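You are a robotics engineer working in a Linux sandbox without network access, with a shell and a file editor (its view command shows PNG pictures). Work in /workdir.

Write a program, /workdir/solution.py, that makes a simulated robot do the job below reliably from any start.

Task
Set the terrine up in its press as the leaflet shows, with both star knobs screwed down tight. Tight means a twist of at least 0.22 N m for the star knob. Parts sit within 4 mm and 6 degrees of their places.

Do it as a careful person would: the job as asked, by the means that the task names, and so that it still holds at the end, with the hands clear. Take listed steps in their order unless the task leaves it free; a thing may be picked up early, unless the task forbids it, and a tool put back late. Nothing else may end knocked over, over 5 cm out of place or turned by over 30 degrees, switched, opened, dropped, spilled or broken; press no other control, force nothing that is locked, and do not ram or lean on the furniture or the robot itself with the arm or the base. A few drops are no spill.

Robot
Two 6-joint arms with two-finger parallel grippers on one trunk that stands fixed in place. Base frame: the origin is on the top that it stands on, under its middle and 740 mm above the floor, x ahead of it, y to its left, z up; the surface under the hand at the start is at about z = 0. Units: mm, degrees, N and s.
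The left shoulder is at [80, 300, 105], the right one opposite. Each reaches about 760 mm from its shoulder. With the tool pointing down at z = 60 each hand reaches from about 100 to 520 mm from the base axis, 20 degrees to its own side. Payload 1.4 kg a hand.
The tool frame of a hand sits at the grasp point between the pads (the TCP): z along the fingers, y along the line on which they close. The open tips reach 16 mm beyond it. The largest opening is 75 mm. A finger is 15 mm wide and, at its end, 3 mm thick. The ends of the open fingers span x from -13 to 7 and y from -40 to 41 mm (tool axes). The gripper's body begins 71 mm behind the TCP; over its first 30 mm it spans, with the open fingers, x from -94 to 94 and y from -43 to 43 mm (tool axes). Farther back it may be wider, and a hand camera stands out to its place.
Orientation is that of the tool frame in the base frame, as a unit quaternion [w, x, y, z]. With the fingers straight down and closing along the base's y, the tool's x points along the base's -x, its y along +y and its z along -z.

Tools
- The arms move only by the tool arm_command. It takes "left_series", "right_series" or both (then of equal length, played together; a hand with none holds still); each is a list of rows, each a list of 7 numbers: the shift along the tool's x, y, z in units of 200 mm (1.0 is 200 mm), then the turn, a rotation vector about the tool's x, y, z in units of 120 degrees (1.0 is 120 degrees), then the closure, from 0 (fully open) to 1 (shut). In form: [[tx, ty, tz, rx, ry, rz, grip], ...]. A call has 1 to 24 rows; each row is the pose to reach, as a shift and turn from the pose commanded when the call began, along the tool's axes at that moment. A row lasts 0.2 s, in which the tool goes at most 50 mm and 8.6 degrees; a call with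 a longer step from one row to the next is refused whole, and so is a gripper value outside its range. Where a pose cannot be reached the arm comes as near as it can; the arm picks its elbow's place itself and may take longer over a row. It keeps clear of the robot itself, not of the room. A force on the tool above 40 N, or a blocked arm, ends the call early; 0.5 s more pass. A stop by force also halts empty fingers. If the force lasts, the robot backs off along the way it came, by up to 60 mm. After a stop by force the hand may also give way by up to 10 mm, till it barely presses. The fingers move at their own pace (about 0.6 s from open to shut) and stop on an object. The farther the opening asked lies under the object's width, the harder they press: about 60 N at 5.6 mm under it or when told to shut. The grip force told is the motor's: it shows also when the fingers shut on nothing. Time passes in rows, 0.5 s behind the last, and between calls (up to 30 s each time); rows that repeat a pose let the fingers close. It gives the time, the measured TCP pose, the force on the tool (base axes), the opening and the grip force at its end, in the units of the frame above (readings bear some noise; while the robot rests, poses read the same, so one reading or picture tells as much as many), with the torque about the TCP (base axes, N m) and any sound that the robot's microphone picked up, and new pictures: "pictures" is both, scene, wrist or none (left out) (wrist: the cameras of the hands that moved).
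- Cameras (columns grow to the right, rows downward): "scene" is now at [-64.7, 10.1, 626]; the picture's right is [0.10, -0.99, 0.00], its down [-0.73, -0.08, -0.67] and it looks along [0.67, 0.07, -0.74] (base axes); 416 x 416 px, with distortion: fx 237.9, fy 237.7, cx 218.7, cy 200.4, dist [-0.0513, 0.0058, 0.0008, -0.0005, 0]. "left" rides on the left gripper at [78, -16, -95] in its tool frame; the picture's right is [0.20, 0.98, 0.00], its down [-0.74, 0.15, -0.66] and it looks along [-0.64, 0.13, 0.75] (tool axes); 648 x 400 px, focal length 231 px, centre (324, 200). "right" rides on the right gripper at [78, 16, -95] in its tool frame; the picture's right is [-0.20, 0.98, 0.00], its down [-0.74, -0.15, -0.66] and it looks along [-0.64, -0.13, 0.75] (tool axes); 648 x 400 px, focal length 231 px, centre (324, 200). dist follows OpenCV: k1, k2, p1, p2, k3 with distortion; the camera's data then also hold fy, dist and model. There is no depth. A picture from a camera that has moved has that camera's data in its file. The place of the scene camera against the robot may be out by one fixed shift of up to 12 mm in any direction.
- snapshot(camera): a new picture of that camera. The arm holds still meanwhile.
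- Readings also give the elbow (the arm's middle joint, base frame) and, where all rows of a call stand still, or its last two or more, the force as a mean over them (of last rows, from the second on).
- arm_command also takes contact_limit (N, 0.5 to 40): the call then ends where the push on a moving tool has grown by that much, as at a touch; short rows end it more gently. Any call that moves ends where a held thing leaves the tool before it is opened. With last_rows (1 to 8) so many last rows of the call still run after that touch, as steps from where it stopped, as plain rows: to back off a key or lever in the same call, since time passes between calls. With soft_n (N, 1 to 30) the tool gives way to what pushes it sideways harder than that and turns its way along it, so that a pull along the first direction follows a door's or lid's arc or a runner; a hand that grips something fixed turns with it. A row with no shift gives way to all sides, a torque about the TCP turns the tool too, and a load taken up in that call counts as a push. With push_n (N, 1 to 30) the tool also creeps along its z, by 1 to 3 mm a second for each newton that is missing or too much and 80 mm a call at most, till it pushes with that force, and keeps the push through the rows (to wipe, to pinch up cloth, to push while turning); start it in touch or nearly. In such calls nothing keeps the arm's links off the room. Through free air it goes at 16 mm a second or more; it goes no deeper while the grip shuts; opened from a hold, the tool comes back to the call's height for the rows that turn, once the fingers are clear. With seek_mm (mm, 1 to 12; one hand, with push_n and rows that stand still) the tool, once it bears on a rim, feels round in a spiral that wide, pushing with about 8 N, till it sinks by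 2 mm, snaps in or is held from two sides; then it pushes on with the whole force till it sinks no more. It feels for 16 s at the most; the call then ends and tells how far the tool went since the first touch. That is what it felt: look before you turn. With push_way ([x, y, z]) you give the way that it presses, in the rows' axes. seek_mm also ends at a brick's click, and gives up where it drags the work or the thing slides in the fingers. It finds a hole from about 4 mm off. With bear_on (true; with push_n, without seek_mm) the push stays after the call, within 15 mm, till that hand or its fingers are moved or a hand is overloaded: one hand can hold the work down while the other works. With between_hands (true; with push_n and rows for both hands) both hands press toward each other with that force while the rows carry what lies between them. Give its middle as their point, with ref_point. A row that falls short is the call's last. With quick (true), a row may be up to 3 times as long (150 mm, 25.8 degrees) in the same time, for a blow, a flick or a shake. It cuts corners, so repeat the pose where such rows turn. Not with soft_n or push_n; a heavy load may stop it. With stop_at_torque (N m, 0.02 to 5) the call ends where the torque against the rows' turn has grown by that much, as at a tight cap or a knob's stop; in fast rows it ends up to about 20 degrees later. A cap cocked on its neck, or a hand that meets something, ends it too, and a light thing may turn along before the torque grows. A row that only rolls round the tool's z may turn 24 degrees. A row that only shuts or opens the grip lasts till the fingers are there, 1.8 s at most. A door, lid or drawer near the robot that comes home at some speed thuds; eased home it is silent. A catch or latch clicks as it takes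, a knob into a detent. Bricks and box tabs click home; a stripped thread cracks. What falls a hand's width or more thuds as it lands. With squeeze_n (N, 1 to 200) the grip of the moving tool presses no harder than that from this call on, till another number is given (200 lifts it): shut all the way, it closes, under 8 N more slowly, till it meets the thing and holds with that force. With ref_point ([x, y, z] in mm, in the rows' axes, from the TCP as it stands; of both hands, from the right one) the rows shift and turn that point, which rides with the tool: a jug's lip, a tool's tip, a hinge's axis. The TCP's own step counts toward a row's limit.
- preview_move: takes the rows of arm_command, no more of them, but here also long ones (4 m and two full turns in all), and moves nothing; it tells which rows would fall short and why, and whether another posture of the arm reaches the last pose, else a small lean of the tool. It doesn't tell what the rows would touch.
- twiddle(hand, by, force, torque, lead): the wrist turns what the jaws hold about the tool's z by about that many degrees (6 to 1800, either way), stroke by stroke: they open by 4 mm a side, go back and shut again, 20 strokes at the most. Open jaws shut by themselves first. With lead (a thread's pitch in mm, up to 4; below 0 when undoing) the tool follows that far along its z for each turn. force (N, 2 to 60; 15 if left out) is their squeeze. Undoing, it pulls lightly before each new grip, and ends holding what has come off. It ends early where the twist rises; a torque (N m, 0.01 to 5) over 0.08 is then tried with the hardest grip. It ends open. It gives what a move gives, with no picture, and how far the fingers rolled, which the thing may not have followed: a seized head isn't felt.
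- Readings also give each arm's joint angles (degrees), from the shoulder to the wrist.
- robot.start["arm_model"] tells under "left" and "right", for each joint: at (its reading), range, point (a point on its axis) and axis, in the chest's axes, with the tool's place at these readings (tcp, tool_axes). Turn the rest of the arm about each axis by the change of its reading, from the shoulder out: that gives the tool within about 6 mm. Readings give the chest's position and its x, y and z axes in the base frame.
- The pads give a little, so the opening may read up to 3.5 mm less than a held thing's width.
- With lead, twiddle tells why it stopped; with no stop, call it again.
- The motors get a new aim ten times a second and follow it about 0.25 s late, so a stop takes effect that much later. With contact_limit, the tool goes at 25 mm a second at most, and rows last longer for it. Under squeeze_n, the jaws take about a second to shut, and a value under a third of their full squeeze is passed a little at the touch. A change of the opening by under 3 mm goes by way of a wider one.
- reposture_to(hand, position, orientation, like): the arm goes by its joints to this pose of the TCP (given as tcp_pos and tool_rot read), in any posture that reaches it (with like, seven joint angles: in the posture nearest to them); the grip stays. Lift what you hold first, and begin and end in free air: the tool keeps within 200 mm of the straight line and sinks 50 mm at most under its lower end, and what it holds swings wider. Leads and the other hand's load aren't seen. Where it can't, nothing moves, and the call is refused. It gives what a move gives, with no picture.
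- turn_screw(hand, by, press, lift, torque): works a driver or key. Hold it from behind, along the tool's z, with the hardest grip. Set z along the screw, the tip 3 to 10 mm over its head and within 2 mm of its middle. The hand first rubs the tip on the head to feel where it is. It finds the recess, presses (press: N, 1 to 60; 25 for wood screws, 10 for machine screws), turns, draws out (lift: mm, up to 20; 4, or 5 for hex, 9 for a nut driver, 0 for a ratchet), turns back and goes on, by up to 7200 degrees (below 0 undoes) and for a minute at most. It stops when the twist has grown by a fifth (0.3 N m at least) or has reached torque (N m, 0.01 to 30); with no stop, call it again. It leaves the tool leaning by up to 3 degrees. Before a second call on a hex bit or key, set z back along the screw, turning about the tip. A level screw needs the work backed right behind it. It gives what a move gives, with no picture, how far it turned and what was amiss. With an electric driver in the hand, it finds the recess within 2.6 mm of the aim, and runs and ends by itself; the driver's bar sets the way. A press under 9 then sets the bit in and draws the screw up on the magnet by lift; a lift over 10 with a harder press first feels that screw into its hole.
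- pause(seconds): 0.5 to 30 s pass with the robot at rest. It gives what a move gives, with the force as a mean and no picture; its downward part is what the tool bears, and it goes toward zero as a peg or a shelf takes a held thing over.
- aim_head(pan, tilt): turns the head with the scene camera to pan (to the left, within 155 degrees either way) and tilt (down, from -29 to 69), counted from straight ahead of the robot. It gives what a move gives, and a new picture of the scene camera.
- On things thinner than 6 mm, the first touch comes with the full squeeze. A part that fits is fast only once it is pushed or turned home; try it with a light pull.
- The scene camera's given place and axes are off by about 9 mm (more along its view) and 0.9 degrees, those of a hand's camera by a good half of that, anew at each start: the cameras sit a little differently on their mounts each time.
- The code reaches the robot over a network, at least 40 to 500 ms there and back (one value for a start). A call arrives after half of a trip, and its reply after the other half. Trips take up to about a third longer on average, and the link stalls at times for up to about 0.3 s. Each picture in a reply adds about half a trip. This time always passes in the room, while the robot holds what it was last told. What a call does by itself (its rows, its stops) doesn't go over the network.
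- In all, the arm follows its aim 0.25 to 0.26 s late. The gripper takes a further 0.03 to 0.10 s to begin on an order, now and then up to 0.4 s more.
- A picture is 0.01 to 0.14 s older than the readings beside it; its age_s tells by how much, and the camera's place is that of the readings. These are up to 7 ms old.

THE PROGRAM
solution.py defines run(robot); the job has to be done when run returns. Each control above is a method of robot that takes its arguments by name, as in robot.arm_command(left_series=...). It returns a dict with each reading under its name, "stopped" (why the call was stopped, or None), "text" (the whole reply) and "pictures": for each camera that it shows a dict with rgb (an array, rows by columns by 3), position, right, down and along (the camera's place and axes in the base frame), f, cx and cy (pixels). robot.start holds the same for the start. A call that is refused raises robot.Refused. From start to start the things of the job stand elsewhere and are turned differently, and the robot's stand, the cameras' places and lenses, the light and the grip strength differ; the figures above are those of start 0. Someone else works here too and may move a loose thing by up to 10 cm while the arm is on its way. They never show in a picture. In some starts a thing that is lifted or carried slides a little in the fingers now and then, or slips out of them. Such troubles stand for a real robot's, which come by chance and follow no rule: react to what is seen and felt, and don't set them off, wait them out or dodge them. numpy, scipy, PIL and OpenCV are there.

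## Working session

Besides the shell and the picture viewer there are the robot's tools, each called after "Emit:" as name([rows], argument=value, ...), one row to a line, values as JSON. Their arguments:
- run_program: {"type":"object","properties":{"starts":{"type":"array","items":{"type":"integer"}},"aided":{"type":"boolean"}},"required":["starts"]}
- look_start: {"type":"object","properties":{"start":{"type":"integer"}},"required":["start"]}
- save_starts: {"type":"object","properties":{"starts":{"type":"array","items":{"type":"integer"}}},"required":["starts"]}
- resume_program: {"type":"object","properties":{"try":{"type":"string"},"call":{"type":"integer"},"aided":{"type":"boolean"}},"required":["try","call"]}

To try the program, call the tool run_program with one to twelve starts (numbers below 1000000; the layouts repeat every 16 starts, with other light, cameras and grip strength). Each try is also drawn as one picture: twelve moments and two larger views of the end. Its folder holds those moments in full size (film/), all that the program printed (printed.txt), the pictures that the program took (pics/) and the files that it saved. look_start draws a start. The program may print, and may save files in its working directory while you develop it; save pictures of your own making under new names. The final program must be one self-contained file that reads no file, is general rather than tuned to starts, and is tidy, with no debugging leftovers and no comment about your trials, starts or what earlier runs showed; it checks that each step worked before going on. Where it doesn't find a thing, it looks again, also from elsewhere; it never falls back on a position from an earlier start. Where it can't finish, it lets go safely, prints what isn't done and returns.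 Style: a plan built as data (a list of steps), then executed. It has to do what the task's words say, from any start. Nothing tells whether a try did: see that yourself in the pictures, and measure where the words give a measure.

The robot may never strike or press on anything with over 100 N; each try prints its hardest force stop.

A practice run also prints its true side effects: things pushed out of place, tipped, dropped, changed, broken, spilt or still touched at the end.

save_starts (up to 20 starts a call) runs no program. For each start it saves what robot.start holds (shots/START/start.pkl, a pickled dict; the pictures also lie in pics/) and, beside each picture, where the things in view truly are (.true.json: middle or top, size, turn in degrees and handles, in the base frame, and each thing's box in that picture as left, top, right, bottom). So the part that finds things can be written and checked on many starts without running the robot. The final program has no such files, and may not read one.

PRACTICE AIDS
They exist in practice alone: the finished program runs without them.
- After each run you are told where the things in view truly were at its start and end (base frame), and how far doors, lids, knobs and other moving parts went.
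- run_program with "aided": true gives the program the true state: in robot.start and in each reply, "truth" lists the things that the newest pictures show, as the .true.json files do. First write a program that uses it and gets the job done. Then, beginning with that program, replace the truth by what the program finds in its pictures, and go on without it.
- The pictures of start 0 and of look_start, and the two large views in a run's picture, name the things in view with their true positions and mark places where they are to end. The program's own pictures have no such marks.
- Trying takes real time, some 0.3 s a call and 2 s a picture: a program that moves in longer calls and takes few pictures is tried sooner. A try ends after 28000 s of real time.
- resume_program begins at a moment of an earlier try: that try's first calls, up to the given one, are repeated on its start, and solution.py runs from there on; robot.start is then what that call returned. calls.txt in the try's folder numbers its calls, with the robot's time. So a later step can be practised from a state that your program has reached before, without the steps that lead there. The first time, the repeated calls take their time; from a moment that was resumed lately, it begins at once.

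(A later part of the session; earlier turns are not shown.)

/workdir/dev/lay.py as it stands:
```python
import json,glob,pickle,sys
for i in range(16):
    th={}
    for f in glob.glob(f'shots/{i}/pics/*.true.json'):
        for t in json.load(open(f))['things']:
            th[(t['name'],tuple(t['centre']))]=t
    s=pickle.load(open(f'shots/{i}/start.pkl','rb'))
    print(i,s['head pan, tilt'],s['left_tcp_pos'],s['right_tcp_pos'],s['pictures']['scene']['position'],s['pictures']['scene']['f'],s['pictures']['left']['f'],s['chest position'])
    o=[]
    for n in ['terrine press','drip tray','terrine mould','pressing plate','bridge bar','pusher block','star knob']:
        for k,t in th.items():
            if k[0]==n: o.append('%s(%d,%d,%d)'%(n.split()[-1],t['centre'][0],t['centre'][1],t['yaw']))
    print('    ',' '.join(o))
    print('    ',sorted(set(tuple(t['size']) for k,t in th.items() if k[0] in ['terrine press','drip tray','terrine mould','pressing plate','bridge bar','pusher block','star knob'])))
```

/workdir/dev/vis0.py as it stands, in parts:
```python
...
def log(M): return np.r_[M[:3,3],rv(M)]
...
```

```bash
cd /workdir; cat dev/vis0.py; cat dev/g5.py; cat dev/reach.py; python3 dev/lay.py
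```

```text
from base import *
def rrect(a,b,r,step=3.,c=(0,0)):
    """outline samples (xy, outward normal) of a rounded rectangle of half sizes a,b"""
    P=[];N=[]
    for k,(u,v) in enumerate([(a,b),(b,a),(a,b),(b,a)]):
        Z=rz(90*k)[:2,:2];n=int(round(2*(v-r)/step))
        if n>0:
            t=((np.arange(n)+.5)/n*2-1)*(v-r);P.append(np.c_[np.full(n,u),t]@Z.T);N.append(np.tile(Z[:,0],(n,1)))
        n=int(round(r*np.pi/2/step*1.5))
        if n>0:
            t=(np.arange(n)+.5)/n*np.pi/2;d=np.c_[np.cos(t),np.sin(t)];P.append(([u-r,v-r]+r*d)@Z.T);N.append(d@Z.T)
    return np.vstack(P)+c,np.vstack(N)
def circle(r,c=(0,0),n=None):
    n=n or max(12,int(r*3));t=(np.arange(n)+.5)/n*2*np.pi;d=np.c_[np.cos(t),np.sin(t)];return r*d+c,d
class Shape:
    def __init__(s): s.P=[];s.D=[];s.N=[];s.K=[];s.rods=[];s.boxes=[];s.cyls=[];s.ids=[]
    def ring(s,o,z,kind,tag=0):
        """kind +1 top edge,-1 bottom edge,0 always"""
        P,N=o;n=len(P);s.P.append(np.c_[P,np.full(n,z)]);s.D.append(np.c_[-N[:,1],N[:,0],np.zeros(n)]);s.N.append(np.c_[N,np.zeros(n)]);s.K.append(np.full(n,kind));return s
    def rod(s,c,r,z0,z1,r1=None): s.rods.append((c[0],c[1],r,z0,z1,r if r1 is None else r1));return s
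    def slab(s,a,b,r,z0,z1,c=(0,0),step=3.,solid=True):
        o=rrect(a,b,r,step,c);s.ring(o,z1,1).ring(o,z0,-1)
        for i in (-1,1):
            for j in (-1,1): s.rods.append((c[0]+i*(a-r),c[1]+j*(b-r),r,z0,z1,r,i,j))
        if solid: s.boxes.append(([c[0]-a+r*.3,c[1]-b+r*.3,z0],[c[0]+a-r*.3,c[1]+b-r*.3,z1]))
        return s
    def cyl(s,r,z0,z1,c=(0,0),top=True,bottom=True):
        if top: s.ring(circle(r,c),z1,1)
        if bottom: s.ring(circle(r,c),z0,-1)
        s.rod(c,r,z0,z1);s.cyls.append((c[0],c[1],r,z0,z1));return s
    def done(s):
        s.P,s.D,s.N,s.K=np.vstack(s.P),np.vstack(s.D),np.vstack(s.N),np.concatenate(s.K);return s
    def edges(s,e):
        v=e-s.P;face=(v*s.N).sum(1)>0
        ok=face|(s.K*v[:,2]>0)|(s.K==0)
        P=[s.P];D=[s.D];O=[ok]
        for x,y,r,z0,z1,r1,*qd in s.rods:
            d=e[:2]-[x,y];L=np.hypot(*d);a=np.arctan2(d[1],d[0]);b=np.arccos(min(r/L,1));n=max(2,int((z1-z0)/2.5));t=(np.arange(n)+.5)/n
            for ang in (a-b,a+b):
                c,sn=np.cos(ang),np.sin(ang);rr=r+(r1-r)*t
                P.append(np.c_[x+rr*c,y+rr*sn,z0+(z1-z0)*t]);dd=np.array([(r1-r)*c,(r1-r)*sn,z1-z0]);D.append(np.tile(dd/np.linalg.norm(dd),(n,1)))
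                O.append(np.full(n,not qd or (c*qd[0]>=0 and sn*qd[1]>=0)))
        return np.vstack(P),np.vstack(D),np.concatenate(O)
    def hides(s,e,P,m=-.4):
        d=P-e;d=np.where(abs(d)<1e-9,1e-9,d);out=np.zeros(len(P),bool)
        for lo,hi in s.boxes:
            a=(np.array(lo)-m-e)/d;b=(np.array(hi)+m-e)/d
            t0=np.minimum(a,b).max(1);t1=np.maximum(a,b).min(1);out|=(t0<t1)&(t0<1)&(t1>0)
        for x,y,r,z0,z1 in s.cyls:
            o=e[:2]-[x,y];A=(d[:,:2]**2).sum(1);B=d[:,:2]@o;q=B*B-A*(o@o-(r+m)**2);w=np.sqrt(np.maximum(q,0))
            a=(z0-m-e[2])/d[:,2];b=(z1+m-e[2])/d[:,2]
            t0=np.maximum((-B-w)/A,np.minimum(a,b));t1=np.minimum((-B+w)/A,np.maximum(a,b));out|=(q>0)&(t0<t1)&(t0<1)&(t1>0)
        return out
def project(p,X):
    x=X[...,0]/X[...,2];y=X[...,1]/X[...,2]
    if p.get('dist') is not None:
        k1,k2,p1,p2,k3=p['dist'][:5];r=x*x+y*y;f=1+r*(k1+r*(k2+r*k3))
        x,y=x*f+2*p1*x*y+p2*(r+2*x*x),y*f+p1*(r+2*y*y)+2*p2*x*y
    return np.stack([p['f']*x+p['cx']-.5,p.get('fy',p['f'])*y+p['cy']-.5],-1)
def app(M,P): return P@M[:3,:3].T+M[:3,3]
def sample(img,uv):
    uv=uv.astype(np.float32);return cv2.remap(img,uv[...,0],uv[...,1],cv2.INTER_CUBIC,borderMode=cv2.BORDER_REPLICATE)
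def prep(p):
    if 'img' not in p:
        p['img']=cv2.GaussianBlur(np.log(p['rgb'].astype(np.float32)+25),(0,0),.6)
    return p['img']
def profiles(p,uv,n,R,st=.5):
    s=np.arange(-R,R+st/2,st);t=np.c_[-n[:,1],n[:,0]];s2=np.arange(-R-st,R+1.5*st,st)
    I=sum(sample(prep(p),uv[:,None]+n[:,None]*s2[None,:,None]+k*t[:,None]) for k in (-1,0,1))/3
    g=(I[:,2:]-I[:,:-2])/(2*st);m=g.mean(2,keepdims=True)
    return s,np.sqrt(m[...,0]**2+4*((g-m)**2).sum(2))
def peaks(s,g):
    c=g[:,1:-1];pk=(c>=g[:,:-2])&(c>g[:,2:])
    off=.5*(g[:,:-2]-g[:,2:])/np.minimum(g[:,:-2]-2*c+g[:,2:],-1e-9)
    return s[1:-1]+np.clip(off,-.5,.5)*(s[1]-s[0]),pk*(c*c/(c*c+.04**2))*np.sqrt(np.minimum(c,.2)/.2)
def visible(p,shape,X,mask=None):
    e=inv(X)[:3,3];P,D,ok=shape.edges(e);ok=ok&~shape.hides(e,P);C=app(X,P);ok&=C[:,2]>20
    C[~ok]=[0,0,1];uv=project(p,C);H,W=p['rgb'].shape[:2];ok&=(uv[:,0]>3)&(uv[:,0]<W-4)&(uv[:,1]>3)&(uv[:,1]<H-4)
    if mask is not None:
        i=np.clip(uv.round().astype(int),0,[W-1,H-1]);ok&=~mask[i[:,1],i[:,0]]
    return P,D,ok
def normals(p,X,P,D):
    uv=project(p,app(X,P));t=project(p,app(X,P+D*.5))-uv;L=np.linalg.norm(t,axis=1,keepdims=True)+1e-9
    return uv,np.c_[t[:,1],-t[:,0]]/L,L[:,0]*2
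def exp(x): return T(Rot.from_rotvec(x[3:],degrees=True).as_matrix(),x[:3])
def log(M): return np.r_[M[:3,3],rv(M)]
def draw(p,items,sc=2,box=None):
    im=cv2.resize(p['rgb'][...,::-1],None,fx=sc,fy=sc,interpolation=cv2.INTER_CUBIC)
    for shape,X in items:
        P,D,ok=visible(p,shape,X)
        for u in project(p,app(X,P[ok])): cv2.circle(im,tuple(((u+.5)*sc-.5).round().astype(int).tolist()),0 if sc<3 else 1,(0,255,0),-1)
    return im
def bundle(pics,Xs,make,par,free,masks,sched=((6,3),(4,2),(3,1.2),(2.5,.8),(2.5,.6),(2.5,.6)),fixpose=False):
    """fit poses and shape parameters; make(par)->Shape with constant sample count"""
    par=dict(par);Xs=list(Xs)
    for R,sig in sched:
        sh=make(par);alt=[make({**par,k:par[k]+.001}) for k in free];n=6*len(pics)+len(free);H=np.eye(n)*1e-3;b=np.zeros(n);st=[]
        for i,(p,X) in enumerate(zip(pics,Xs)):
            P,D,ok=visible(p,sh,X,masks[i]);P,D=P[ok],D[ok]
            if len(P)<10: st.append(0);continue
            uv,nr,L=normals(p,X,P,D);pos,w=peaks(*profiles(p,uv,nr,R))
            w=w*np.exp(-pos**2/2/sig**2);k=w.argmax(1);r=pos[np.arange(len(k)),k];w=w.max(1)*np.minimum(L*2.5,2)
            J=np.zeros((len(P),n))
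            for j in range(6): J[:,6*i+j]=((project(p,app(X@exp(np.eye(6)[j]*.01),P))-uv)*nr).sum(1)/.01
            for j,a in enumerate(alt):
                Pa=a.edges(inv(X)[:3,3])[0]
                if len(Pa)==len(ok): J[:,6*len(pics)+j]=((project(p,app(X,Pa[ok]))-uv)*nr).sum(1)/.001
                else: print('count',free[j])
            H+=J.T@(J*w[:,None]);b+=J.T@(w*r);st.append(round(float((w/np.minimum(L*2.5,2)).mean()),2))
        H[6*len(pics):,6*len(pics):]+=np.eye(len(free))*1
        x=np.linalg.solve(H,b);Xs=[X@exp(x[6*i:6*i+6]) for i,X in enumerate(Xs)]
        for j,k in enumerate(free): par[k]+=x[6*len(pics)+j]
    return Xs,par,st
def score_map(p):
    if 'ori' not in p:
        I=prep(p);gx=cv2.Sobel(I,-1,1,0,scale=1/8);gy=cv2.Sobel(I,-1,0,1,scale=1/8);O=[]
        for a in np.arange(8)*np.pi/8:
            g=gx*np.cos(a)+gy*np.sin(a);m=g.mean(2,keepdims=True);O.append(m[...,0]**2+4*((g-m)**2).sum(2))
        O=np.array(O);O=np.maximum(O-np.roll(O,4,0)*2,0);p['ori']=(O/(O+.04**2)).astype(np.float32)
    return p['ori']
def search(p,shape,X,mask,sig,n=20000,blur=1.5,seed=0,keep=1):
    """random search; perturbation in the camera frame"""
    O=np.array([cv2.GaussianBlur(o,(0,0),blur) for o in score_map(p)]);O-=np.array([cv2.GaussianBlur(o,(0,0),12) for o in O])*.8;O[:,mask]=0
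    P,D,ok=visible(p,shape,X,mask);P,D=P[ok],D[ok];k=max(1,len(P)//200);P,D=P[::k],D[::k]
    uv,nr,L=normals(p,X,P,D);b=np.round(np.arctan2(nr[:,1],nr[:,0])/np.pi*8).astype(int)%8
    x=np.random.default_rng(seed).normal(size=(n,6))*sig;Rm=Rot.from_rotvec(x[:,3:],degrees=True).as_matrix()
    U=project(p,np.einsum('nij,pj->npi',Rm,app(X,P))+x[:,None,:3]).round().astype(int);H,W=mask.shape
    sc=(O[b[None],np.clip(U[...,1],0,H-1),np.clip(U[...,0],0,W-1)]*np.minimum(L,1)).mean(1)
    return [exp(x[i])@X for i in np.argsort(-sc)[:keep]]
def grip_mask(pics,d=9):
    m=np.max([p['rgb'].mean(2)/np.percentile(p['rgb'],90) for p in pics],0)<.62
    m=cv2.morphologyEx(m.astype(np.uint8),cv2.MORPH_OPEN,np.ones((3,3)));m=cv2.morphologyEx(m,cv2.MORPH_CLOSE,np.ones((9,9)))
    return cv2.dilate(m,np.ones((d,d)))>0
def robust(p,shape,X,mask,sig=(4,4,4,2.5,2.5,2.5)):
    best=None
    for X1 in search(p,shape,X,mask,sig,keep=6):
        Xs,_,st=bundle([p],[X1],lambda a:shape,{},[],[mask],sched=((8,4),(6,3),(6,3),(4,2),(4,2),(3,1.2),(2.5,.8),(2.5,.8)))
        if best is None or st[0]>best[0]: best=(st[0],Xs[0])
    return best
def tile(ims,cols):
    H=max(i.shape[0] for i in ims);W=max(i.shape[1] for i in ims)
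    ims=[cv2.copyMakeBorder(i,0,H-i.shape[0],0,W-i.shape[1],0) for i in ims]
    while len(ims)%cols: ims.append(np.zeros_like(ims[0]))
    return np.vstack([np.hstack(ims[i:i+cols]) for i in range(0,len(ims),cols)])
from g3 import *
from scipy.optimize import least_squares
L=[e for e in pickle.load(open('../runs/006_start0/log.pkl','rb')) if e['kind']=='pic' and e['tag']=='open']
NOM=T(np.array([[0.2029,-0.7386,-0.643],[0.9792,0.1523,0.1336],[0,-0.6567,0.7541]]),[78,-16,-95]);u,_,v=np.linalg.svd(NOM[:3,:3]);NOM[:3,:3]=u@v
def mir(e):
    p=dict(e['pic']) if 'pic' in e else dict(e)
    if e.get('h')=='right': p['rgb']=p['rgb'][:,::-1].copy()
    return p
C0=exp(np.array(CAL['left'][1]))@NOM
M=np.diag([1,-1,1,1.]);C1=M@exp(np.array(CAL['right'][1]))@M@NOM
p=L[0]['pic']
def tri(u1,u2,s):
    o=least_squares(lambda P:np.r_[project(p,app(inv(C0),P+[0,s*37.45,0]))-u1,project(p,app(inv(C0),P+[0,s*28,0]))-u2],[0,0,0.]);return o.x
A=[tri(np.array(a),np.array(b),-1) for a,b in [((219,318),(237,320)),((246,201),(265,197)),((252,167),(270,165)),((253,148),(271,151)),((247,147),(265,151)),((221,175),(243,179)),((115,244),(148,249)),((94,269),(132,273)),((147,336),(172,337))]]
B=[tri(np.array(a),np.array(b),1) for a,b in [((506,332),(480,330)),((474,275),(452,273)),((411,205),(394,204)),((389,172),(373,169)),((385,173),(369,171)),((379,186),(364,184)),((369,304),(354,301)),((329,303),(300,299)),((314,330),(287,329))]]
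V=np.array(A+B);S=np.array([-1]*9+[1]*9)
SEG=[(0,1),(1,2),(2,3),(3,4),(4,5),(5,6),(6,7),(7,8),(9,10),(10,11),(11,12),(12,13),(13,14),(14,15),(15,16),(16,17)]
def fit(views,V,Cs,freeV,it):
  for R in it:
    n=54+6*len(Cs);H=np.zeros((n,n));b=np.zeros(n);st=[]
    for p,w,k in views:
        def pts(V,C):
            W=V+np.outer(S,[0,w/2,0]);return project(p,app(inv(C),np.vstack([W[i]+(W[j]-W[i])*t for (i,j),t in zip(SEG,ts)])))
        u=project(p,app(inv(Cs[k]),V+np.outer(S,[0,w/2,0])));ts=[np.linspace(.15,.85,max(2,int(np.linalg.norm(u[i]-u[j])/4)))[:,None] for i,j in SEG]
        nr=np.vstack([np.tile([[(u[j]-u[i])[1],-(u[j]-u[i])[0]]]/np.linalg.norm(u[j]-u[i]),(len(t),1)) for (i,j),t in zip(SEG,ts)])
        uv=pts(V,Cs[k]);s=np.arange(-R,R+.1,.5);g=cv2.GaussianBlur(p['rgb'].astype(np.float32).mean(2),(0,0),.6)
        I=sample(g,uv[:,None]+nr[:,None]*s[None,:,None]);d=np.maximum(np.gradient(I,axis=1)*sgn,0)*(I<110)/100;pos,wt=peaks(s,d)
        wt=wt*np.exp(-pos**2/2/(R/2.5)**2);j=wt.argmax(1);r=pos[np.arange(len(j)),j];wt=wt.max(1)
        J=np.zeros((len(r),n))
        if freeV:
            for a in range(54): J[:,a]=((pts(V+np.eye(54)[a].reshape(18,3)*.01,Cs[k])-uv)*nr).sum(1)/.01
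        for a in range(6): J[:,54+6*k+a]=((pts(V,Cs[k]@exp(np.eye(6)[a]*.01))-uv)*nr).sum(1)/.01
        H+=J.T@(J*wt[:,None]);b+=J.T@(wt*r);st.append((round(float(wt.mean()),2),round(float(np.sqrt((wt*r*r).sum()/wt.sum())),2)))
    H[:54,:54]+=np.eye(54)*.5;H[54:,54:]+=np.eye(n-54)*.05
    if freeV: H[54:57,54:57]+=np.eye(3)*1e4;H[57:60,57:60]+=np.eye(3)*30
    x=np.linalg.solve(H,b);V=V+x[:54].reshape(18,3);Cs=[C@exp(x[54+6*k:60+6*k]) for k,C in enumerate(Cs)]
  return V,Cs,st
sgn=-1
views=[(mir(e),e[e['h']+'_gripper_width'],int(e['h']=='right')) for e in L if e[e['h']+'_gripper_width']>15]
V,Cs,st=fit(views,V,[C0,C1],False,[10,8,6,4])
V,Cs,st=fit(views,V,Cs,True,[5,5,4,4,3,3,2,2,2,2]);print(st);print(V)
for C,D in zip(Cs,(C0,C1)): print('mount',log(C@inv(NOM)),'calib',log(D@inv(NOM)))
out=[]
for i in range(16):
    s=pickle.load(open(f'../shots/{i}/start.pkl','rb'))
    for h in SG:
        p=mir(dict(pic=s['pictures'][h],h=h));_,C,st=fit([(p,s[h+'_gripper_width'],0)],V,[NOM],False,[30,25,20,15,10,8,6,4,3,2,2]);out.append(np.r_[C[0][:3,3]-NOM[:3,3],rv(C[0]@inv(NOM)),st[0]])
out=np.array(out);print(out[:8]);print(out[:,6:].T);print(out.mean(0),out.std(0))
pickle.dump((V,Cs,out),open('g5.pkl','wb'))
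from base import *
import json,glob
def ikv(h,M):
    s=SG[h];R=M[...,:3,:3];W=M[...,:3,3]-R@np.array([44,0,166.3])-[60,300*s,105]
    psi=np.arctan2(W[...,1],W[...,0]);c,n=np.cos(psi)[...,None],np.sin(psi)[...,None];Q=R*[-1,1,-1]
    L0=c*Q[...,0,:]+n*Q[...,1,:];L1=-n*Q[...,0,:]+c*Q[...,1,:]
    phi=np.arctan2(L0[...,2],Q[...,2,2]);al=np.arcsin(np.clip(-L1[...,2],-1,1));ga=np.arctan2(L1[...,0],L1[...,1])
    r=np.hypot(W[...,0],W[...,1])-20+74*np.sin(phi);z=W[...,2]+74*np.cos(phi);d=np.hypot(r,z)
    q2=np.arctan2(r,z)-np.arccos(np.clip((264**2+d*d-L2*L2)/(2*264*d),-1,1));q3=np.arccos(np.clip((d*d-264**2-L2*L2)/(2*264*L2),-1,1))+np.radians(B2)
    q=np.degrees(np.stack([-s*psi,q2,q3,phi+np.pi-q2-q3,np.pi/2+s*al,s*ga],-1))
    m=np.minimum(np.minimum(q-LO,HI-q).min(-1),np.minimum((264+L2-8-d)/2,(np.hypot(W[...,0],W[...,1])-70)/5))
    return q,m
def layouts():
    out=[]
    for i in range(16):
        th={}
        for f in glob.glob(f'../shots/{i}/pics/*.true.json'):
            for t in json.load(open(f))['things']: th[(t['name'],tuple(t['centre']))]=t
        out.append(list(th.values()))
    return out
PT=np.array([[7,0,16],[-2,0,14],[-17,0,0],[-50,0,-38],[-94,0,-56],[-94,0,-90],[95,0,-92],[108,0,-105],[100,0,-128]],float)
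def G(x,y,z,az,t): return T(rz(az)@ry(-t)@R0,[x,y,z])
TS=range(-60,61,5)
fam={'drip tray':([G(x,s*41,21,a,t) for x in (-30,0,30) for s in (-1,1) for a in (0,180) for t in TS],10),
 'terrine mould':([G(0,0,45,a,t) for a in (0,180) for t in TS],13),
 'pressing plate':([G(0,0,30,a,t) for a in (0,180,90,270) for t in TS],58),
 'bridge bar':([G(0,0,17,a,t) for a in (0,180) for t in TS],110)}
if __name__=='__main__':
 for i,lay in enumerate(layouts()):
    P=[t for t in lay if t['name']=='terrine press'][0];W=T(rz(P['yaw']),[*P['centre'][:2],0]);o=[]
    for name,(Gs,z) in fam.items():
        Gs=np.array(Gs);tl=np.degrees(np.arccos(-Gs[:,2,2]));t=[t for t in lay if t['name']==name][0];O=T(rz(t['yaw']),[*t['centre'][:2],0]);r=[]
        fl=(Gs[:,2,:3]@PT.T+Gs[:,2,3:]).min(1)>-1.5
        fl&=(Gs[:,2,:3]@PT[4:].T+Gs[:,2,3:]).min(1)>8
        for h in SG:
            pk=fl&(ikv(h,O@Gs)[1]>2)&(ikv(h,T(p=[0,0,30])@O@Gs)[1]>2)
            pl=np.any([(ikv(h,W@T(rz(f),[0,0,z])@Gs)[1]>2)&(ikv(h,W@T(rz(f),[0,0,z+35])@Gs)[1]>2) for f in (0,180)],0)
            f=lambda m:'%d'%round(tl[m].min()) if m.any() else '-'
            r.append(f(pk)+'/'+f(pl)+'/'+f(pk&pl))
        o.append(name.split()[-1]+' '+' '.join(r))
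    k=[]
    for x in (-118.5,118.5):
        c=app(W,np.array([x,0,0]));h=min(SG,key=lambda h:np.hypot(c[0]-60,c[1]-300*SG[h]));r=np.hypot(c[0]-60,c[1]-300*SG[h])
        for t in range(0,61,5):
            n=sum(ikv(h,G(c[0],c[1],160,a,t))[1]>2 and ikv(h,G(c[0],c[1],135,a,t))[1]>2 for a in range(0,360,5))*5
            if n>=80: break
        k.append('%s r%d t%d/%d'%(h[0],r,t,n))
    print(i,' | '.join(o),'|',k)
0 [6.0, 47.6] [395.9, 295.1, 112.6] [396.6, -295.2, 119.8] [-64.7  10.1 626. ] 237.9 231.4 [-0.1, 0.1, 105.0]
     press(380,17,-2) tray(287,258,164) mould(557,241,-169) plate(565,-399,59) bar(553,-83,-92) block(465,-233,-140) block(399,-230,143) knob(405,-93,-155) knob(290,-199,-136)
     [(25.0, 25.0, 40.0), (42.0, 40.0, 24.0), (151.0, 47.0, 36.0), (160.0, 56.0, 60.0), (190.0, 85.0, 20.0), (266.0, 28.0, 12.0), (270.0, 116.0, 134.0)]
1 [-21.6, 56.9] [397.0, 295.1, 112.6] [188.5, -628.8, 116.7] [-82.2 -30.8 611.6] 238.2 231.4 [0.0, -0.0, 104.9]
     press(459,-220,-70) tray(173,-28,-48) mould(559,82,171) plate(571,-526,-172) bar(315,-229,-86) block(205,-267,-112) block(390,-556,131) knob(368,-435,162) knob(285,-566,-60)
     [(25.0, 25.0, 40.0), (42.0, 40.0, 24.0), (151.0, 47.0, 36.0), (160.0, 56.0, 60.0), (190.0, 85.0, 20.0), (266.0, 28.0, 12.0), (270.0, 116.0, 134.0)]
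2 [16.2, 58.7] [397.8, 295.3, 113.9] [398.0, -295.6, 119.4] [-82.1  22.6 609. ] 213.0 231.4 [0.1, 0.1, 105.1]
     press(365,39,-95) tray(256,421,109) mould(410,237,-3) plate(551,-223,6) bar(172,99,59) block(451,-135,77) block(314,-217,-86) knob(499,23,-34) knob(273,-160,-144)
     [(25.0, 25.0, 40.0), (42.0, 40.0, 24.0), (151.0, 47.0, 36.0), (160.0, 56.0, 60.0), (190.0, 85.0, 20.0), (266.0, 28.0, 12.0), (270.0, 116.0, 134.0)]
3 [4.3, 52.2] [397.2, 294.7, 112.6] [396.8, -295.7, 119.0] [-70.2   6.8 618.6] 226.5 231.4 [0.0, -0.2, 105.1]
     press(490,87,92) tray(277,238,16) mould(570,393,38) plate(534,-308,-35) bar(342,8,88) block(353,-265,-168) block(265,5,16) knob(218,-110,35) knob(270,-205,23)
     [(25.0, 25.0, 40.0), (42.0, 40.0, 24.0), (151.0, 47.0, 36.0), (160.0, 56.0, 60.0), (190.0, 85.0, 20.0), (266.0, 28.0, 12.0), (270.0, 116.0, 134.0)]
4 [-0.6, 60.2] [396.2, 294.8, 112.1] [396.7, -295.5, 119.2] [-81.3  -0.9 606.8] 192.8 231.4 [-0.0, 0.1, 105.1]
     press(393,-66,-91) tray(380,241,95) mould(648,221,-77) plate(562,-437,131) bar(186,-124,49) block(345,-372,-35) block(251,-301,34) knob(375,-271,-27) knob(468,-321,-49)
     [(25.0, 25.0, 40.0), (42.0, 40.0, 24.0), (151.0, 47.0, 36.0), (160.0, 56.0, 60.0), (190.0, 85.0, 20.0), (266.0, 28.0, 12.0), (270.0, 116.0, 134.0)]
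5 [5.8, 53.4] [396.7, 294.8, 113.3] [397.5, -295.9, 119.5] [-72.    8.9 616.8] 209.6 231.4 [-0.2, 0.2, 104.9]
     press(297,-34,-171) tray(472,339,-90) mould(600,422,68) plate(599,-249,-55) bar(211,220,84) block(408,97,-130) block(456,81,-79) knob(507,157,29) knob(351,-176,-3)
     [(25.0, 25.0, 40.0), (42.0, 40.0, 24.0), (151.0, 47.0, 36.0), (160.0, 56.0, 60.0), (190.0, 85.0, 20.0), (266.0, 28.0, 12.0), (270.0, 116.0, 134.0)]
6 [15.0, 54.6] [401.6, 297.5, 127.2] [398.2, -295.3, 120.8] [-76.2  22.5 614.9] 212.9 231.4 [0.0, -0.1, 105.1]
     press(352,148,-106) tray(195,441,96) mould(577,431,-157) plate(463,-209,125) bar(205,126,-95) block(77,-23,-50) block(367,-55,45) knob(116,113,179) knob(343,-186,11)
     [(25.0, 25.0, 40.0), (42.0, 40.0, 24.0), (151.0, 47.0, 36.0), (160.0, 56.0, 60.0), (190.0, 85.0, 20.0), (266.0, 28.0, 12.0), (270.0, 116.0, 134.0)]
7 [7.6, 51.9] [397.3, 295.3, 108.5] [397.8, -295.5, 118.4] [-70.3  11.9 619. ] 235.0 231.4 [0.0, 0.0, 104.9]
     press(458,21,90) tray(305,319,152) mould(494,326,-64) plate(449,-224,-76) bar(264,11,90) block(345,3,-41) block(290,-263,35) knob(345,82,-4) knob(184,-98,-113)
     [(25.0, 25.0, 40.0), (42.0, 40.0, 24.0), (151.0, 47.0, 36.0), (160.0, 56.0, 60.0), (190.0, 85.0, 20.0), (266.0, 28.0, 12.0), (270.0, 116.0, 134.0)]
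8 [7.2, 58.5] [396.9, 295.0, 112.5] [397.9, -295.3, 119.3] [-79.4  10.2 609.2] 183.5 231.4 [-0.0, -0.0, 105.0]
     press(403,102,163) tray(264,340,165) mould(579,355,167) plate(465,-287,-95) bar(203,-53,-95) block(380,-125,6) block(382,-226,88) knob(173,-238,75) knob(597,-257,16)
     [(25.0, 25.0, 40.0), (42.0, 40.0, 24.0), (151.0, 47.0, 36.0), (160.0, 56.0, 60.0), (190.0, 85.0, 20.0), (266.0, 28.0, 12.0), (270.0, 116.0, 134.0)]
9 [13.4, 64.7] [398.0, 295.6, 126.6] [396.6, -295.3, 126.6] [-90.3  16.6 600.9] 239.0 231.4 [-0.1, 0.1, 105.2]
     press(313,117,-88) tray(232,411,-1) mould(421,465,97) plate(398,-177,-91) bar(127,98,-67) block(336,-85,135) block(153,-232,118) knob(74,-89,32) knob(258,-140,58)
     [(25.0, 25.0, 40.0), (42.0, 40.0, 24.0), (151.0, 47.0, 36.0), (160.0, 56.0, 60.0), (190.0, 85.0, 20.0), (266.0, 28.0, 12.0), (270.0, 116.0, 134.0)]
10 [1.6, 62.1] [396.0, 295.3, 112.6] [397.3, -295.9, 119.2] [-84.2   2.2 604.2] 200.5 231.4 [0.2, 0.0, 105.1]
     press(295,-148,-162) tray(384,273,-101) mould(504,262,-99) plate(510,-348,-84) bar(258,196,-91) block(499,-124,0) block(350,-300,78) knob(296,-328,100) knob(433,60,167)
     [(25.0, 25.0, 40.0), (42.0, 40.0, 24.0), (151.0, 47.0, 36.0), (160.0, 56.0, 60.0), (190.0, 85.0, 20.0), (266.0, 28.0, 12.0), (270.0, 116.0, 134.0)]
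11 [-0.1, 48.2] [397.5, 294.7, 112.0] [396.4, -294.8, 118.6] [-6.480e+01 -1.000e-01  6.251e+02] 216.9 231.4 [-0.1, 0.0, 105.0]
     press(322,-58,-90) tray(326,310,-73) mould(557,285,-93) plate(442,-367,-78) bar(162,43,92) block(339,-258,-24) block(459,-76,101) knob(465,-134,119) knob(357,-359,-98)
     [(25.0, 25.0, 40.0), (42.0, 40.0, 24.0), (151.0, 47.0, 36.0), (160.0, 56.0, 60.0), (190.0, 85.0, 20.0), (266.0, 28.0, 12.0), (270.0, 116.0, 134.0)]
12 [10.8, 55.2] [395.4, 295.1, 113.0] [397.6, -295.8, 118.8] [-75.5  16.1 613.9] 222.7 231.4 [-0.1, 0.0, 105.0]
     press(404,83,-92) tray(228,351,132) mould(531,273,93) plate(492,-226,95) bar(294,86,-87) block(427,-137,171) block(231,-92,-70) knob(157,109,148) knob(201,-200,-172)
     [(25.0, 25.0, 40.0), (42.0, 40.0, 24.0), (151.0, 47.0, 36.0), (160.0, 56.0, 60.0), (190.0, 85.0, 20.0), (266.0, 28.0, 12.0), (270.0, 116.0, 134.0)]
13 [-16.4, 53.4] [396.6, 295.6, 112.5] [397.8, -294.9, 119.0] [-75.  -24.9 616.7] 196.4 231.4 [-0.1, -0.2, 105.0]
     press(383,-185,-99) tray(210,97,139) mould(563,175,-87) plate(468,-436,173) bar(254,-149,-88) block(502,-331,-109) block(491,-165,14) knob(157,-109,-172) knob(278,-438,72)
     [(25.0, 25.0, 40.0), (42.0, 40.0, 24.0), (151.0, 47.0, 36.0), (160.0, 56.0, 60.0), (190.0, 85.0, 20.0), (266.0, 28.0, 12.0), (270.0, 116.0, 134.0)]
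14 [1.5, 48.0] [396.6, 295.5, 109.2] [398.5, -295.0, 118.7] [-64.7   2.5 625.4] 188.1 231.4 [0.0, 0.0, 105.1]
     press(313,103,-3) tray(235,288,43) mould(491,343,61) plate(375,-86,-6) bar(167,-191,-92) block(394,-177,-48) block(225,-134,114) knob(237,-235,145) knob(437,-301,97)
     [(25.0, 25.0, 40.0), (42.0, 40.0, 24.0), (151.0, 47.0, 36.0), (160.0, 56.0, 60.0), (190.0, 85.0, 20.0), (266.0, 28.0, 12.0), (270.0, 116.0, 134.0)]
15 [-9.3, 55.9] [395.6, 295.6, 116.0] [397.3, -289.8, 122.2] [-76.  -13.8 612.9] 229.3 231.4 [-0.1, 0.1, 105.2]
     press(390,-157,-89) tray(406,124,-86) mould(556,178,-75) plate(518,-260,76) bar(184,27,-60) block(405,-408,-39) block(256,-246,-133) knob(227,-149,33)
     [(25.0, 25.0, 40.0), (42.0, 40.0, 24.0), (151.0, 47.0, 36.0), (160.0, 56.0, 60.0), (190.0, 85.0, 20.0), (266.0, 28.0, 12.0), (270.0, 116.0, 134.0)]
```

View /workdir/start0/pics/000_scene.png

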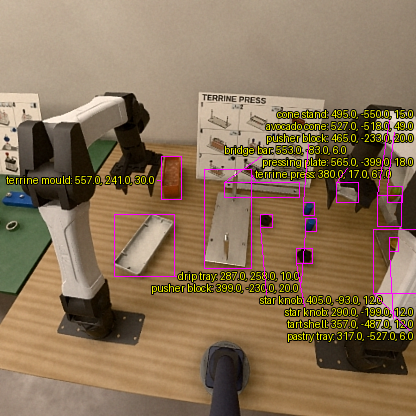

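```bash
cd /workdir/dev; cat g3.py g2.py mont.py; cat g4.py | head -60; ls ../v; python3 -c "
import pickle
for r in ['004_start0','008_start6']:
    L=pickle.load(open('../runs/%s/log.pkl'%r,'rb'))
    print([(e['tag'],e['h']) for e in L if e['kind']=='pic'])
e=[e for e in L if e['kind']=='pic'][0];print(e['truth']);print({k:v for k,v in e['pic'].items() if k!='rgb'})
"
```

```text
from vis0 import *
import sys
L=[e for e in pickle.load(open('../runs/004_start0/log.pkl','rb')) if e['kind']=='pic' and e['h']!='scene']
MK=pickle.load(open('mk0.pkl','rb'))
CAL={'left':([0.71,-0.3,0.58,-0.36,0.78,-0.4],[-4.48,3.01,-2.85,0.04,-0.11,-0.04]),'right':([0.36,-1.39,1.96,-2.22,-0.37,1.12],[-0.94,-1.54,-5.27,0.07,-0.19,0.35])}
def cam(e):
    h=e['h'];return fk(h,ik(h,tcp(e,h))+CAL[h][0])@exp(np.array(CAL[h][1]))@inv(tcp(e,h))@cam_T(e['pic'])
def sc(o,a,b,a0,b0): return o[0]*[a/a0,b/b0],o[1]
def tray(a):
    s=Shape();s.ring(rrect(95,42.5,8),20,1).ring(sc(rrect(95,42.5,8),a['a0'],a['b0'],95,42.5),0,-1).ring(sc(rrect(92,40,6),95-a['w'],42.5-a['w'],92,40),20,0);return s.done()
def mould(a):
    s=Shape().slab(80,28,3,0,60);s.boxes=[([-79,-27,0],[79,27,48])]
    for i in (-1,1): s.boxes+=[([-79,i*27-.5,0],[79,i*27+.5,60]),([i*79-.5,-27,0],[i*79+.5,27,60])]
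    o=sc(rrect(77,25,1),80-a['w'],28-a['w'],77,25);s.ring(o,60,0).ring(o,a['fill'],0);return s.done()
def plate(a):
    s=Shape().slab(75.5,23.5,2,0,a['t'])
    o=sc(rrect(18,7,1.5,2),a['ha'],a['hb'],18,7);s.ring(o,36,1).ring(o,a['t'],-1);s.boxes.append(([-a['ha'],-a['hb'],0],[a['ha'],a['hb'],36]))
    for i in (-1,1):
        for j in (-1,1): s.rods.append((i*(a['ha']-1.5),j*(a['hb']-1.5),1.5,10.1,36,1.5,i,j))
        s.ring(circle(a['ro'],(i*a['rx'],0),48),a['rh'],1).ring(circle(a['ro'],(i*a['rx'],0),48),a['t'],-1).ring(circle(a['ri'],(i*a['rx'],0),48),a['rh'],0)
    return s.done()
def bar(a):
    s=Shape().slab(133,14,4,0,12)
    for i in (-1,1): s.ring(circle(a['r'],(i*a['hx'],0),24),12,0)
    return s.done()
def rect(p,X,xr,yr,z,s=4,plane='z'):
    gx,gy=np.meshgrid(np.arange(xr[0],xr[1],1/s),np.arange(yr[1],yr[0],-1/s));zz=np.full_like(gx,z)
    G=np.stack([gx,gy,zz] if plane=='z' else [gx,zz,gy] if plane=='y' else [zz,gx,gy],-1)
    im=sample(p['rgb'][...,::-1].copy(),project(p,app(X,G)))
    for x in range(-200,200,10):
        if xr[0]<=x<xr[1]: cv2.line(im,((x-xr[0])*s,0),((x-xr[0])*s,8 if x%50 else 20),(0,255,0))
        if yr[0]<=x<yr[1]: cv2.line(im,(0,(yr[1]-x)*s),(8 if x%50 else 20,(yr[1]-x)*s),(0,255,0))
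    return im
def crop(p,sh,X,sc=3,m=15):
    im=draw(p,[(sh,X)],sc);P,D,ok=visible(p,sh,X);u=project(p,app(X,P[ok]));lo=np.maximum(u.min(0)-m,0).astype(int)*sc;hi=(u.max(0)+m).astype(int)*sc
    return im[lo[1]:hi[1],lo[0]:hi[0]][::-1,::-1]
if __name__=='__main__':
  out={};ims=[]
  for name,mk,par,W in [('drip tray',tray,dict(a0=95,b0=42.5,w=3),T(rz(163),[304,355,0])),('terrine mould',mould,dict(w=3,fill=48),T(rz(-169),[557,241,0])),
     ('pressing plate',plate,dict(t=8.1,ha=18,hb=7,ro=17,ri=14,rx=47,rh=13),T(rz(59),[565,-399,0])),('bridge bar',bar,dict(r=5,hx=118.5),T(rz(-92),[553,-83,0]))]:
    E=[e for e in L if e['tag']==name];pics=[e['pic'] for e in E];M=[MK[e['h']] for e in E]
    Xs=[inv(cam(e))@W for e in E]
    for k in range(2): Xs,par,st=bundle(pics,Xs,mk,par,list(par),M,sched=((6,3),(4,2),(4,2),(3,1.2),(2.5,.8),(2.5,.8)))
    print(name,{k:round(float(v),2) for k,v in par.items()},st)
    for e,X in zip(E,Xs): print('   ',log(inv(W)@cam(e)@X))
    out[name]=(Xs,par)
    ims+=[cv2.resize(c,None,fx=600/max(c.shape),fy=600/max(c.shape),interpolation=cv2.INTER_AREA) for c in [crop(pics[i],mk(par),Xs[i],4) for i in (1,2,-1)]]
  pickle.dump(out,open('g3.pkl','wb'));cv2.imwrite('../v/a.png',np.vstack([tile(ims[i:i+3]+[np.zeros((1,600,3),np.uint8)],4)[:,:1800] for i in range(0,12,3)]))
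from vis0 import *
L=[e for e in pickle.load(open('../runs/003_start0/log.pkl','rb')) if e['kind']=='pic' and e['tag']=='terrine press']
MK=pickle.load(open('mk0.pkl','rb'));Xs,par=pickle.load(open('g1.pkl','rb'))
Xs=[X@T(p=[0,0,-10]) for X in Xs]
def press(a):
    s=Shape();s.ring(rrect(135,a['b'],1),10,1);s.boxes.append(([-135,-58,0],[135,58,10]))
    for i in (-1,1):
        s.cyl(a['pr'],10,a['ph'],(i*a['px'],0),bottom=False).cyl(a['sr'],a['ph'],a['top'],(i*a['px'],0),bottom=False)
    return s.done()
par=dict(b=58,pr=7,ph=110.1,px=118.5,sr=3.8,top=133.5)
pics=[e['pic'] for e in L];M=[MK[e['h']] for e in L]
for k in range(2):
  Xs,par,st=bundle(pics,Xs,press,par,list(par),M,sched=((3,1.2),(2.5,.8),(2.5,.6)));print({k:round(float(v),2) for k,v in par.items()})
pickle.dump(Xs,open('g2.pkl','wb'))
def rect(p,X,xr,yr,z,s=4,plane='z'):
    gx,gy=np.meshgrid(np.arange(xr[0],xr[1],1/s),np.arange(yr[1],yr[0],-1/s));zz=np.full_like(gx,z)
    G=np.stack([gx,gy,zz] if plane=='z' else [gx,zz,gy] if plane=='y' else [zz,gx,gy],-1)
    return sample(p['rgb'][...,::-1].copy(),project(p,app(X,G)))
acc=np.median([rect(p,X,(-140,140),(-62,62),10,5) for p,X in zip(pics,Xs)],0).astype(np.uint8)
for x in range(-140,141,10): cv2.line(acc,((x+140)*5,0),((x+140)*5,14 if x%50 else 30),(0,255,0))
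for y in range(-60,61,10): cv2.line(acc,(0,(62-y)*5),(14 if y%50 else 30,(62-y)*5),(0,255,0))
cv2.imwrite('../v/a.png',acc)
# arm error model
from scipy.optimize import least_squares
def grav(h,q):
    def U(q):
        M,l=fk(h,q,True);return 9.8e-3*(1.5*(l[0,2]+l[1,2])/2+1.0*(l[1,2]+l[2,2])/2+.45*l[2,2]+.4*l[3,2]+.7*app(M,np.array([-35,0,-95.]))[2])
    return np.array([(U(q+np.eye(6)[j]*.01)-U(q))/np.radians(.01) for j in range(6)])
for h in SG:
  E=[(e,X) for e,X in zip(L,Xs) if e['h']==h]
  for use in (0,1):
    def res(x):
        r=[];W=T(rz(-2+x[20]),[380+x[18],17+x[19],0])
        for e,X in E:
            q=ik(h,tcp(e,h));C=fk(h,q+x[:6]-use*x[12:18]*grav(h,q))@exp(x[6:12])@inv(tcp(e,h))@cam_T(e['pic'])
            r.append(log(inv(C)@W@inv(X))*[1,1,1,5,5,5])
        return np.r_[np.ravel(r),x[:6]/3,x[6:9]/6,x[9:12]/1.5,x[12:18],x[18:]*3]
    o=least_squares(res,np.zeros(21));print(h,o.x[:6],o.x[6:12],o.x[12:18],o.x[18:],'rms',o.fun[:72].reshape(-1,6).std(0)/[1,1,1,5,5,5])
import sys,cv2,numpy as np
out=sys.argv[1];cols=int(sys.argv[2]);sc=float(sys.argv[3]);rot=int(sys.argv[4])
ims=[]
for f in sys.argv[5:]:
    im=cv2.imread(f)
    if rot: im=im[::-1,::-1].copy()
    im=cv2.resize(im,None,fx=sc,fy=sc,interpolation=cv2.INTER_CUBIC if sc>1 else cv2.INTER_AREA)
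    cv2.putText(im,f.split('/')[-1][:-4],(3,14),0,.5,(0,255,255),1)
    ims.append(im)
H=max(i.shape[0] for i in ims);W=max(i.shape[1] for i in ims)
ims=[cv2.copyMakeBorder(i,0,H-i.shape[0],0,W-i.shape[1],0) for i in ims]
while len(ims)%cols: ims.append(np.zeros_like(ims[0]))
cv2.imwrite(out,np.vstack([np.hstack(ims[i:i+cols]) for i in range(0,len(ims),cols)]))
from g3 import *
L=[e for e in pickle.load(open('../runs/006_start0/log.pkl','rb')) if e['kind']=='pic']
G=[e for e in L if e['tag']=='grip'];ims=[]
for e,pl,z in [(G[3],'y',0),(G[2],'y',0),(G[1],'x',-30),(G[5],'x',-30)]:
    W=fk('right',ik('right',tcp(e,'right'))+CAL['right'][0])@T(ry(180));X=inv(cam(e))@W
    print(inv(X)[:3,3])
    im=rect(e['pic'],X,(-130,130),(-30,290),-z,2,pl);im=(255*(im/255.)**.55).astype(np.uint8)
    for x in range(-100,101,50): cv2.line(im,((x+130)*2,0),((x+130)*2,640),(0,200,0) if x else (0,0,255))
    for x in range(0,290,50): cv2.line(im,(0,(290-x)*2),(520,(290-x)*2),(0,200,0) if x else (0,0,255))
    ims.append(im)
cv2.imwrite('../v/a.png',tile(ims,4))
# silhouettes
for h in SG:
  for e in [e for e in L if e['tag']=='open' and e['h']==h]:
    g=e['pic']['rgb'].mean(2).astype(np.float32);g=cv2.resize(g,None,fx=4,fy=4,interpolation=cv2.INTER_CUBIC)
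    c=max(cv2.findContours((g<85).astype(np.uint8),0,1)[0],key=len);a=cv2.approxPolyDP(c,4,True)[:,0]/4-.375
    print(h,e[h+'_gripper_width'],[tuple(x) for x in a.round(0).astype(int).tolist() if x[1]<360]) if e[h+'_gripper_width']>50 else 0
a.png
b.png
s0.png
s1.png
s2.png
s3.png
[('scene', 'scene'), ('scene', 'scene'), ('scene', 'scene'), ('drip tray', 'left'), ('drip tray', 'left'), ('drip tray', 'left'), ('drip tray', 'left'), ('drip tray', 'left'), ('drip tray', 'left'), ('terrine mould', 'left'), ('terrine mould', 'left'), ('terrine mould', 'left'), ('terrine mould', 'left'), ('terrine mould', 'left'), ('terrine mould', 'left'), ('star knob', 'right'), ('star knob', 'right'), ('star knob', 'right'), ('star knob', 'right'), ('pusher block', 'right'), ('pusher block', 'right'), ('pressing plate', 'right'), ('pressing plate', 'right'), ('pressing plate', 'right'), ('pressing plate', 'right'), ('pressing plate', 'right'), ('pressing plate', 'right'), ('bridge bar', 'right'), ('bridge bar', 'right'), ('bridge bar', 'right')]
[('scene', 'scene'), ('scene', 'scene'), ('scene', 'scene'), ('terrine press', 'left'), ('terrine press', 'left'), ('terrine press', 'left'), ('terrine press', 'left'), ('terrine press', 'left'), ('terrine press', 'left'), ('terrine press', 'left'), ('terrine press', 'left'), ('terrine press', 'left'), ('terrine press', 'left'), ('terrine press', 'left'), ('terrine press', 'left'), ('terrine press', 'left'), ('terrine press', 'left'), ('terrine press', 'left'), ('terrine press', 'left'), ('terrine press', 'left'), ('terrine press', 'left'), ('terrine press', 'right'), ('terrine press', 'right'), ('terrine press', 'right'), ('terrine press', 'right'), ('terrine press', 'right'), ('terrine press', 'right'), ('terrine press', 'right'), ('terrine press',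 'right'), ('terrine press', 'right'), ('terrine press', 'right'), ('terrine press', 'right'), ('terrine press', 'right'), ('terrine press', 'right'), ('terrine press', 'right'), ('terrine press', 'right'), ('terrine press', 'right'), ('terrine press', 'right'), ('terrine press', 'right')]
[{'name': 'terrine press', 'centre': [352.0, 148.0, 67.0], 'size': [270.0, 116.0, 134.0], 'yaw': -106.0, 'tilt': 0, 'foot_top_z': [0.0, 134.0]}, {'name': 'drip tray', 'centre': [195.0, 441.0, 10.0], 'size': [190.0, 85.0, 20.0], 'yaw': 96.0, 'tilt': 0, 'foot_top_z': [0.0, 20.0]}, {'name': 'terrine mould', 'centre': [577.0, 431.0, 30.0], 'size': [160.0, 56.0, 60.0], 'yaw': -157.0, 'tilt': 0, 'foot_top_z': [0.0, 60.0]}, {'name': 'pressing plate', 'centre': [463.0, -209.0, 18.0], 'size': [151.0, 47.0, 36.0], 'yaw': 125.0, 'tilt': 0, 'foot_top_z': [0.0, 36.0]}, {'name': 'bridge bar', 'centre': [205.0, 126.0, 6.0], 'size': [266.0, 28.0, 12.0], 'yaw': -95.0, 'tilt': 0, 'foot_top_z': [0.0, 12.0]}, {'name': 'pusher block', 'centre': [77.0, -23.0, 20.0], 'size': [25.0, 25.0, 40.0], 'yaw': -50.0, 'tilt': 0, 'foot_top_z': [0.0, 40.0]}, {'name': 'pusher block', 'centre': [367.0, -55.0, 20.0], 'size': [25.0, 25.0, 40.0], 'yaw': 45.0, 'tilt': 0, 'foot_top_z': [0.0, 40.0]}, {'name': 'star knob', 'centre': [116.0, 113.0, 12.0], 'size': [42.0, 40.0, 24.0], 'yaw': 179.0, 'tilt': 0, 'foot_top_z': [0.0, 24.0]}, {'name': 'star knob', 'centre': [343.0, -186.0, 12.0], 'size': [42.0, 40.0, 24.0], 'yaw': 11.0, 'tilt': 0, 'foot_top_z': [0.0, 24.0]}, {'name': 'tart shell', 'centre': [227.0, -417.0, 12.0], 'size': [50.0, 50.0, 16.0], 'yaw': 107.0, 'tilt': 0, 'foot_top_z': [4.0, 20.0]}, {'name': 'tart shell', 'centre': [227.0, -337.0, 12.0], 'size': [50.0, 50.0, 16.0], 'yaw': 90.0, 'tilt': 0, 'foot_top_z': [4.0, 20.0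]}]
{'position': array([-6.960e+01,  1.000e-01,  6.191e+02]), 'right': array([ 0.0014, -1.    ,  0.    ]), 'down': array([-0.7872, -0.0011, -0.6167]), 'along': array([ 0.6167,  0.0008, -0.7872]), 'f': 212.9, 'cx': 218.7, 'cy': 200.4, 'fy': 212.7, 'dist': array([-0.0513,  0.0058,  0.0008, -0.0005,  0.    ]), 'model': 'radial', 'age_s': 0.021}
```

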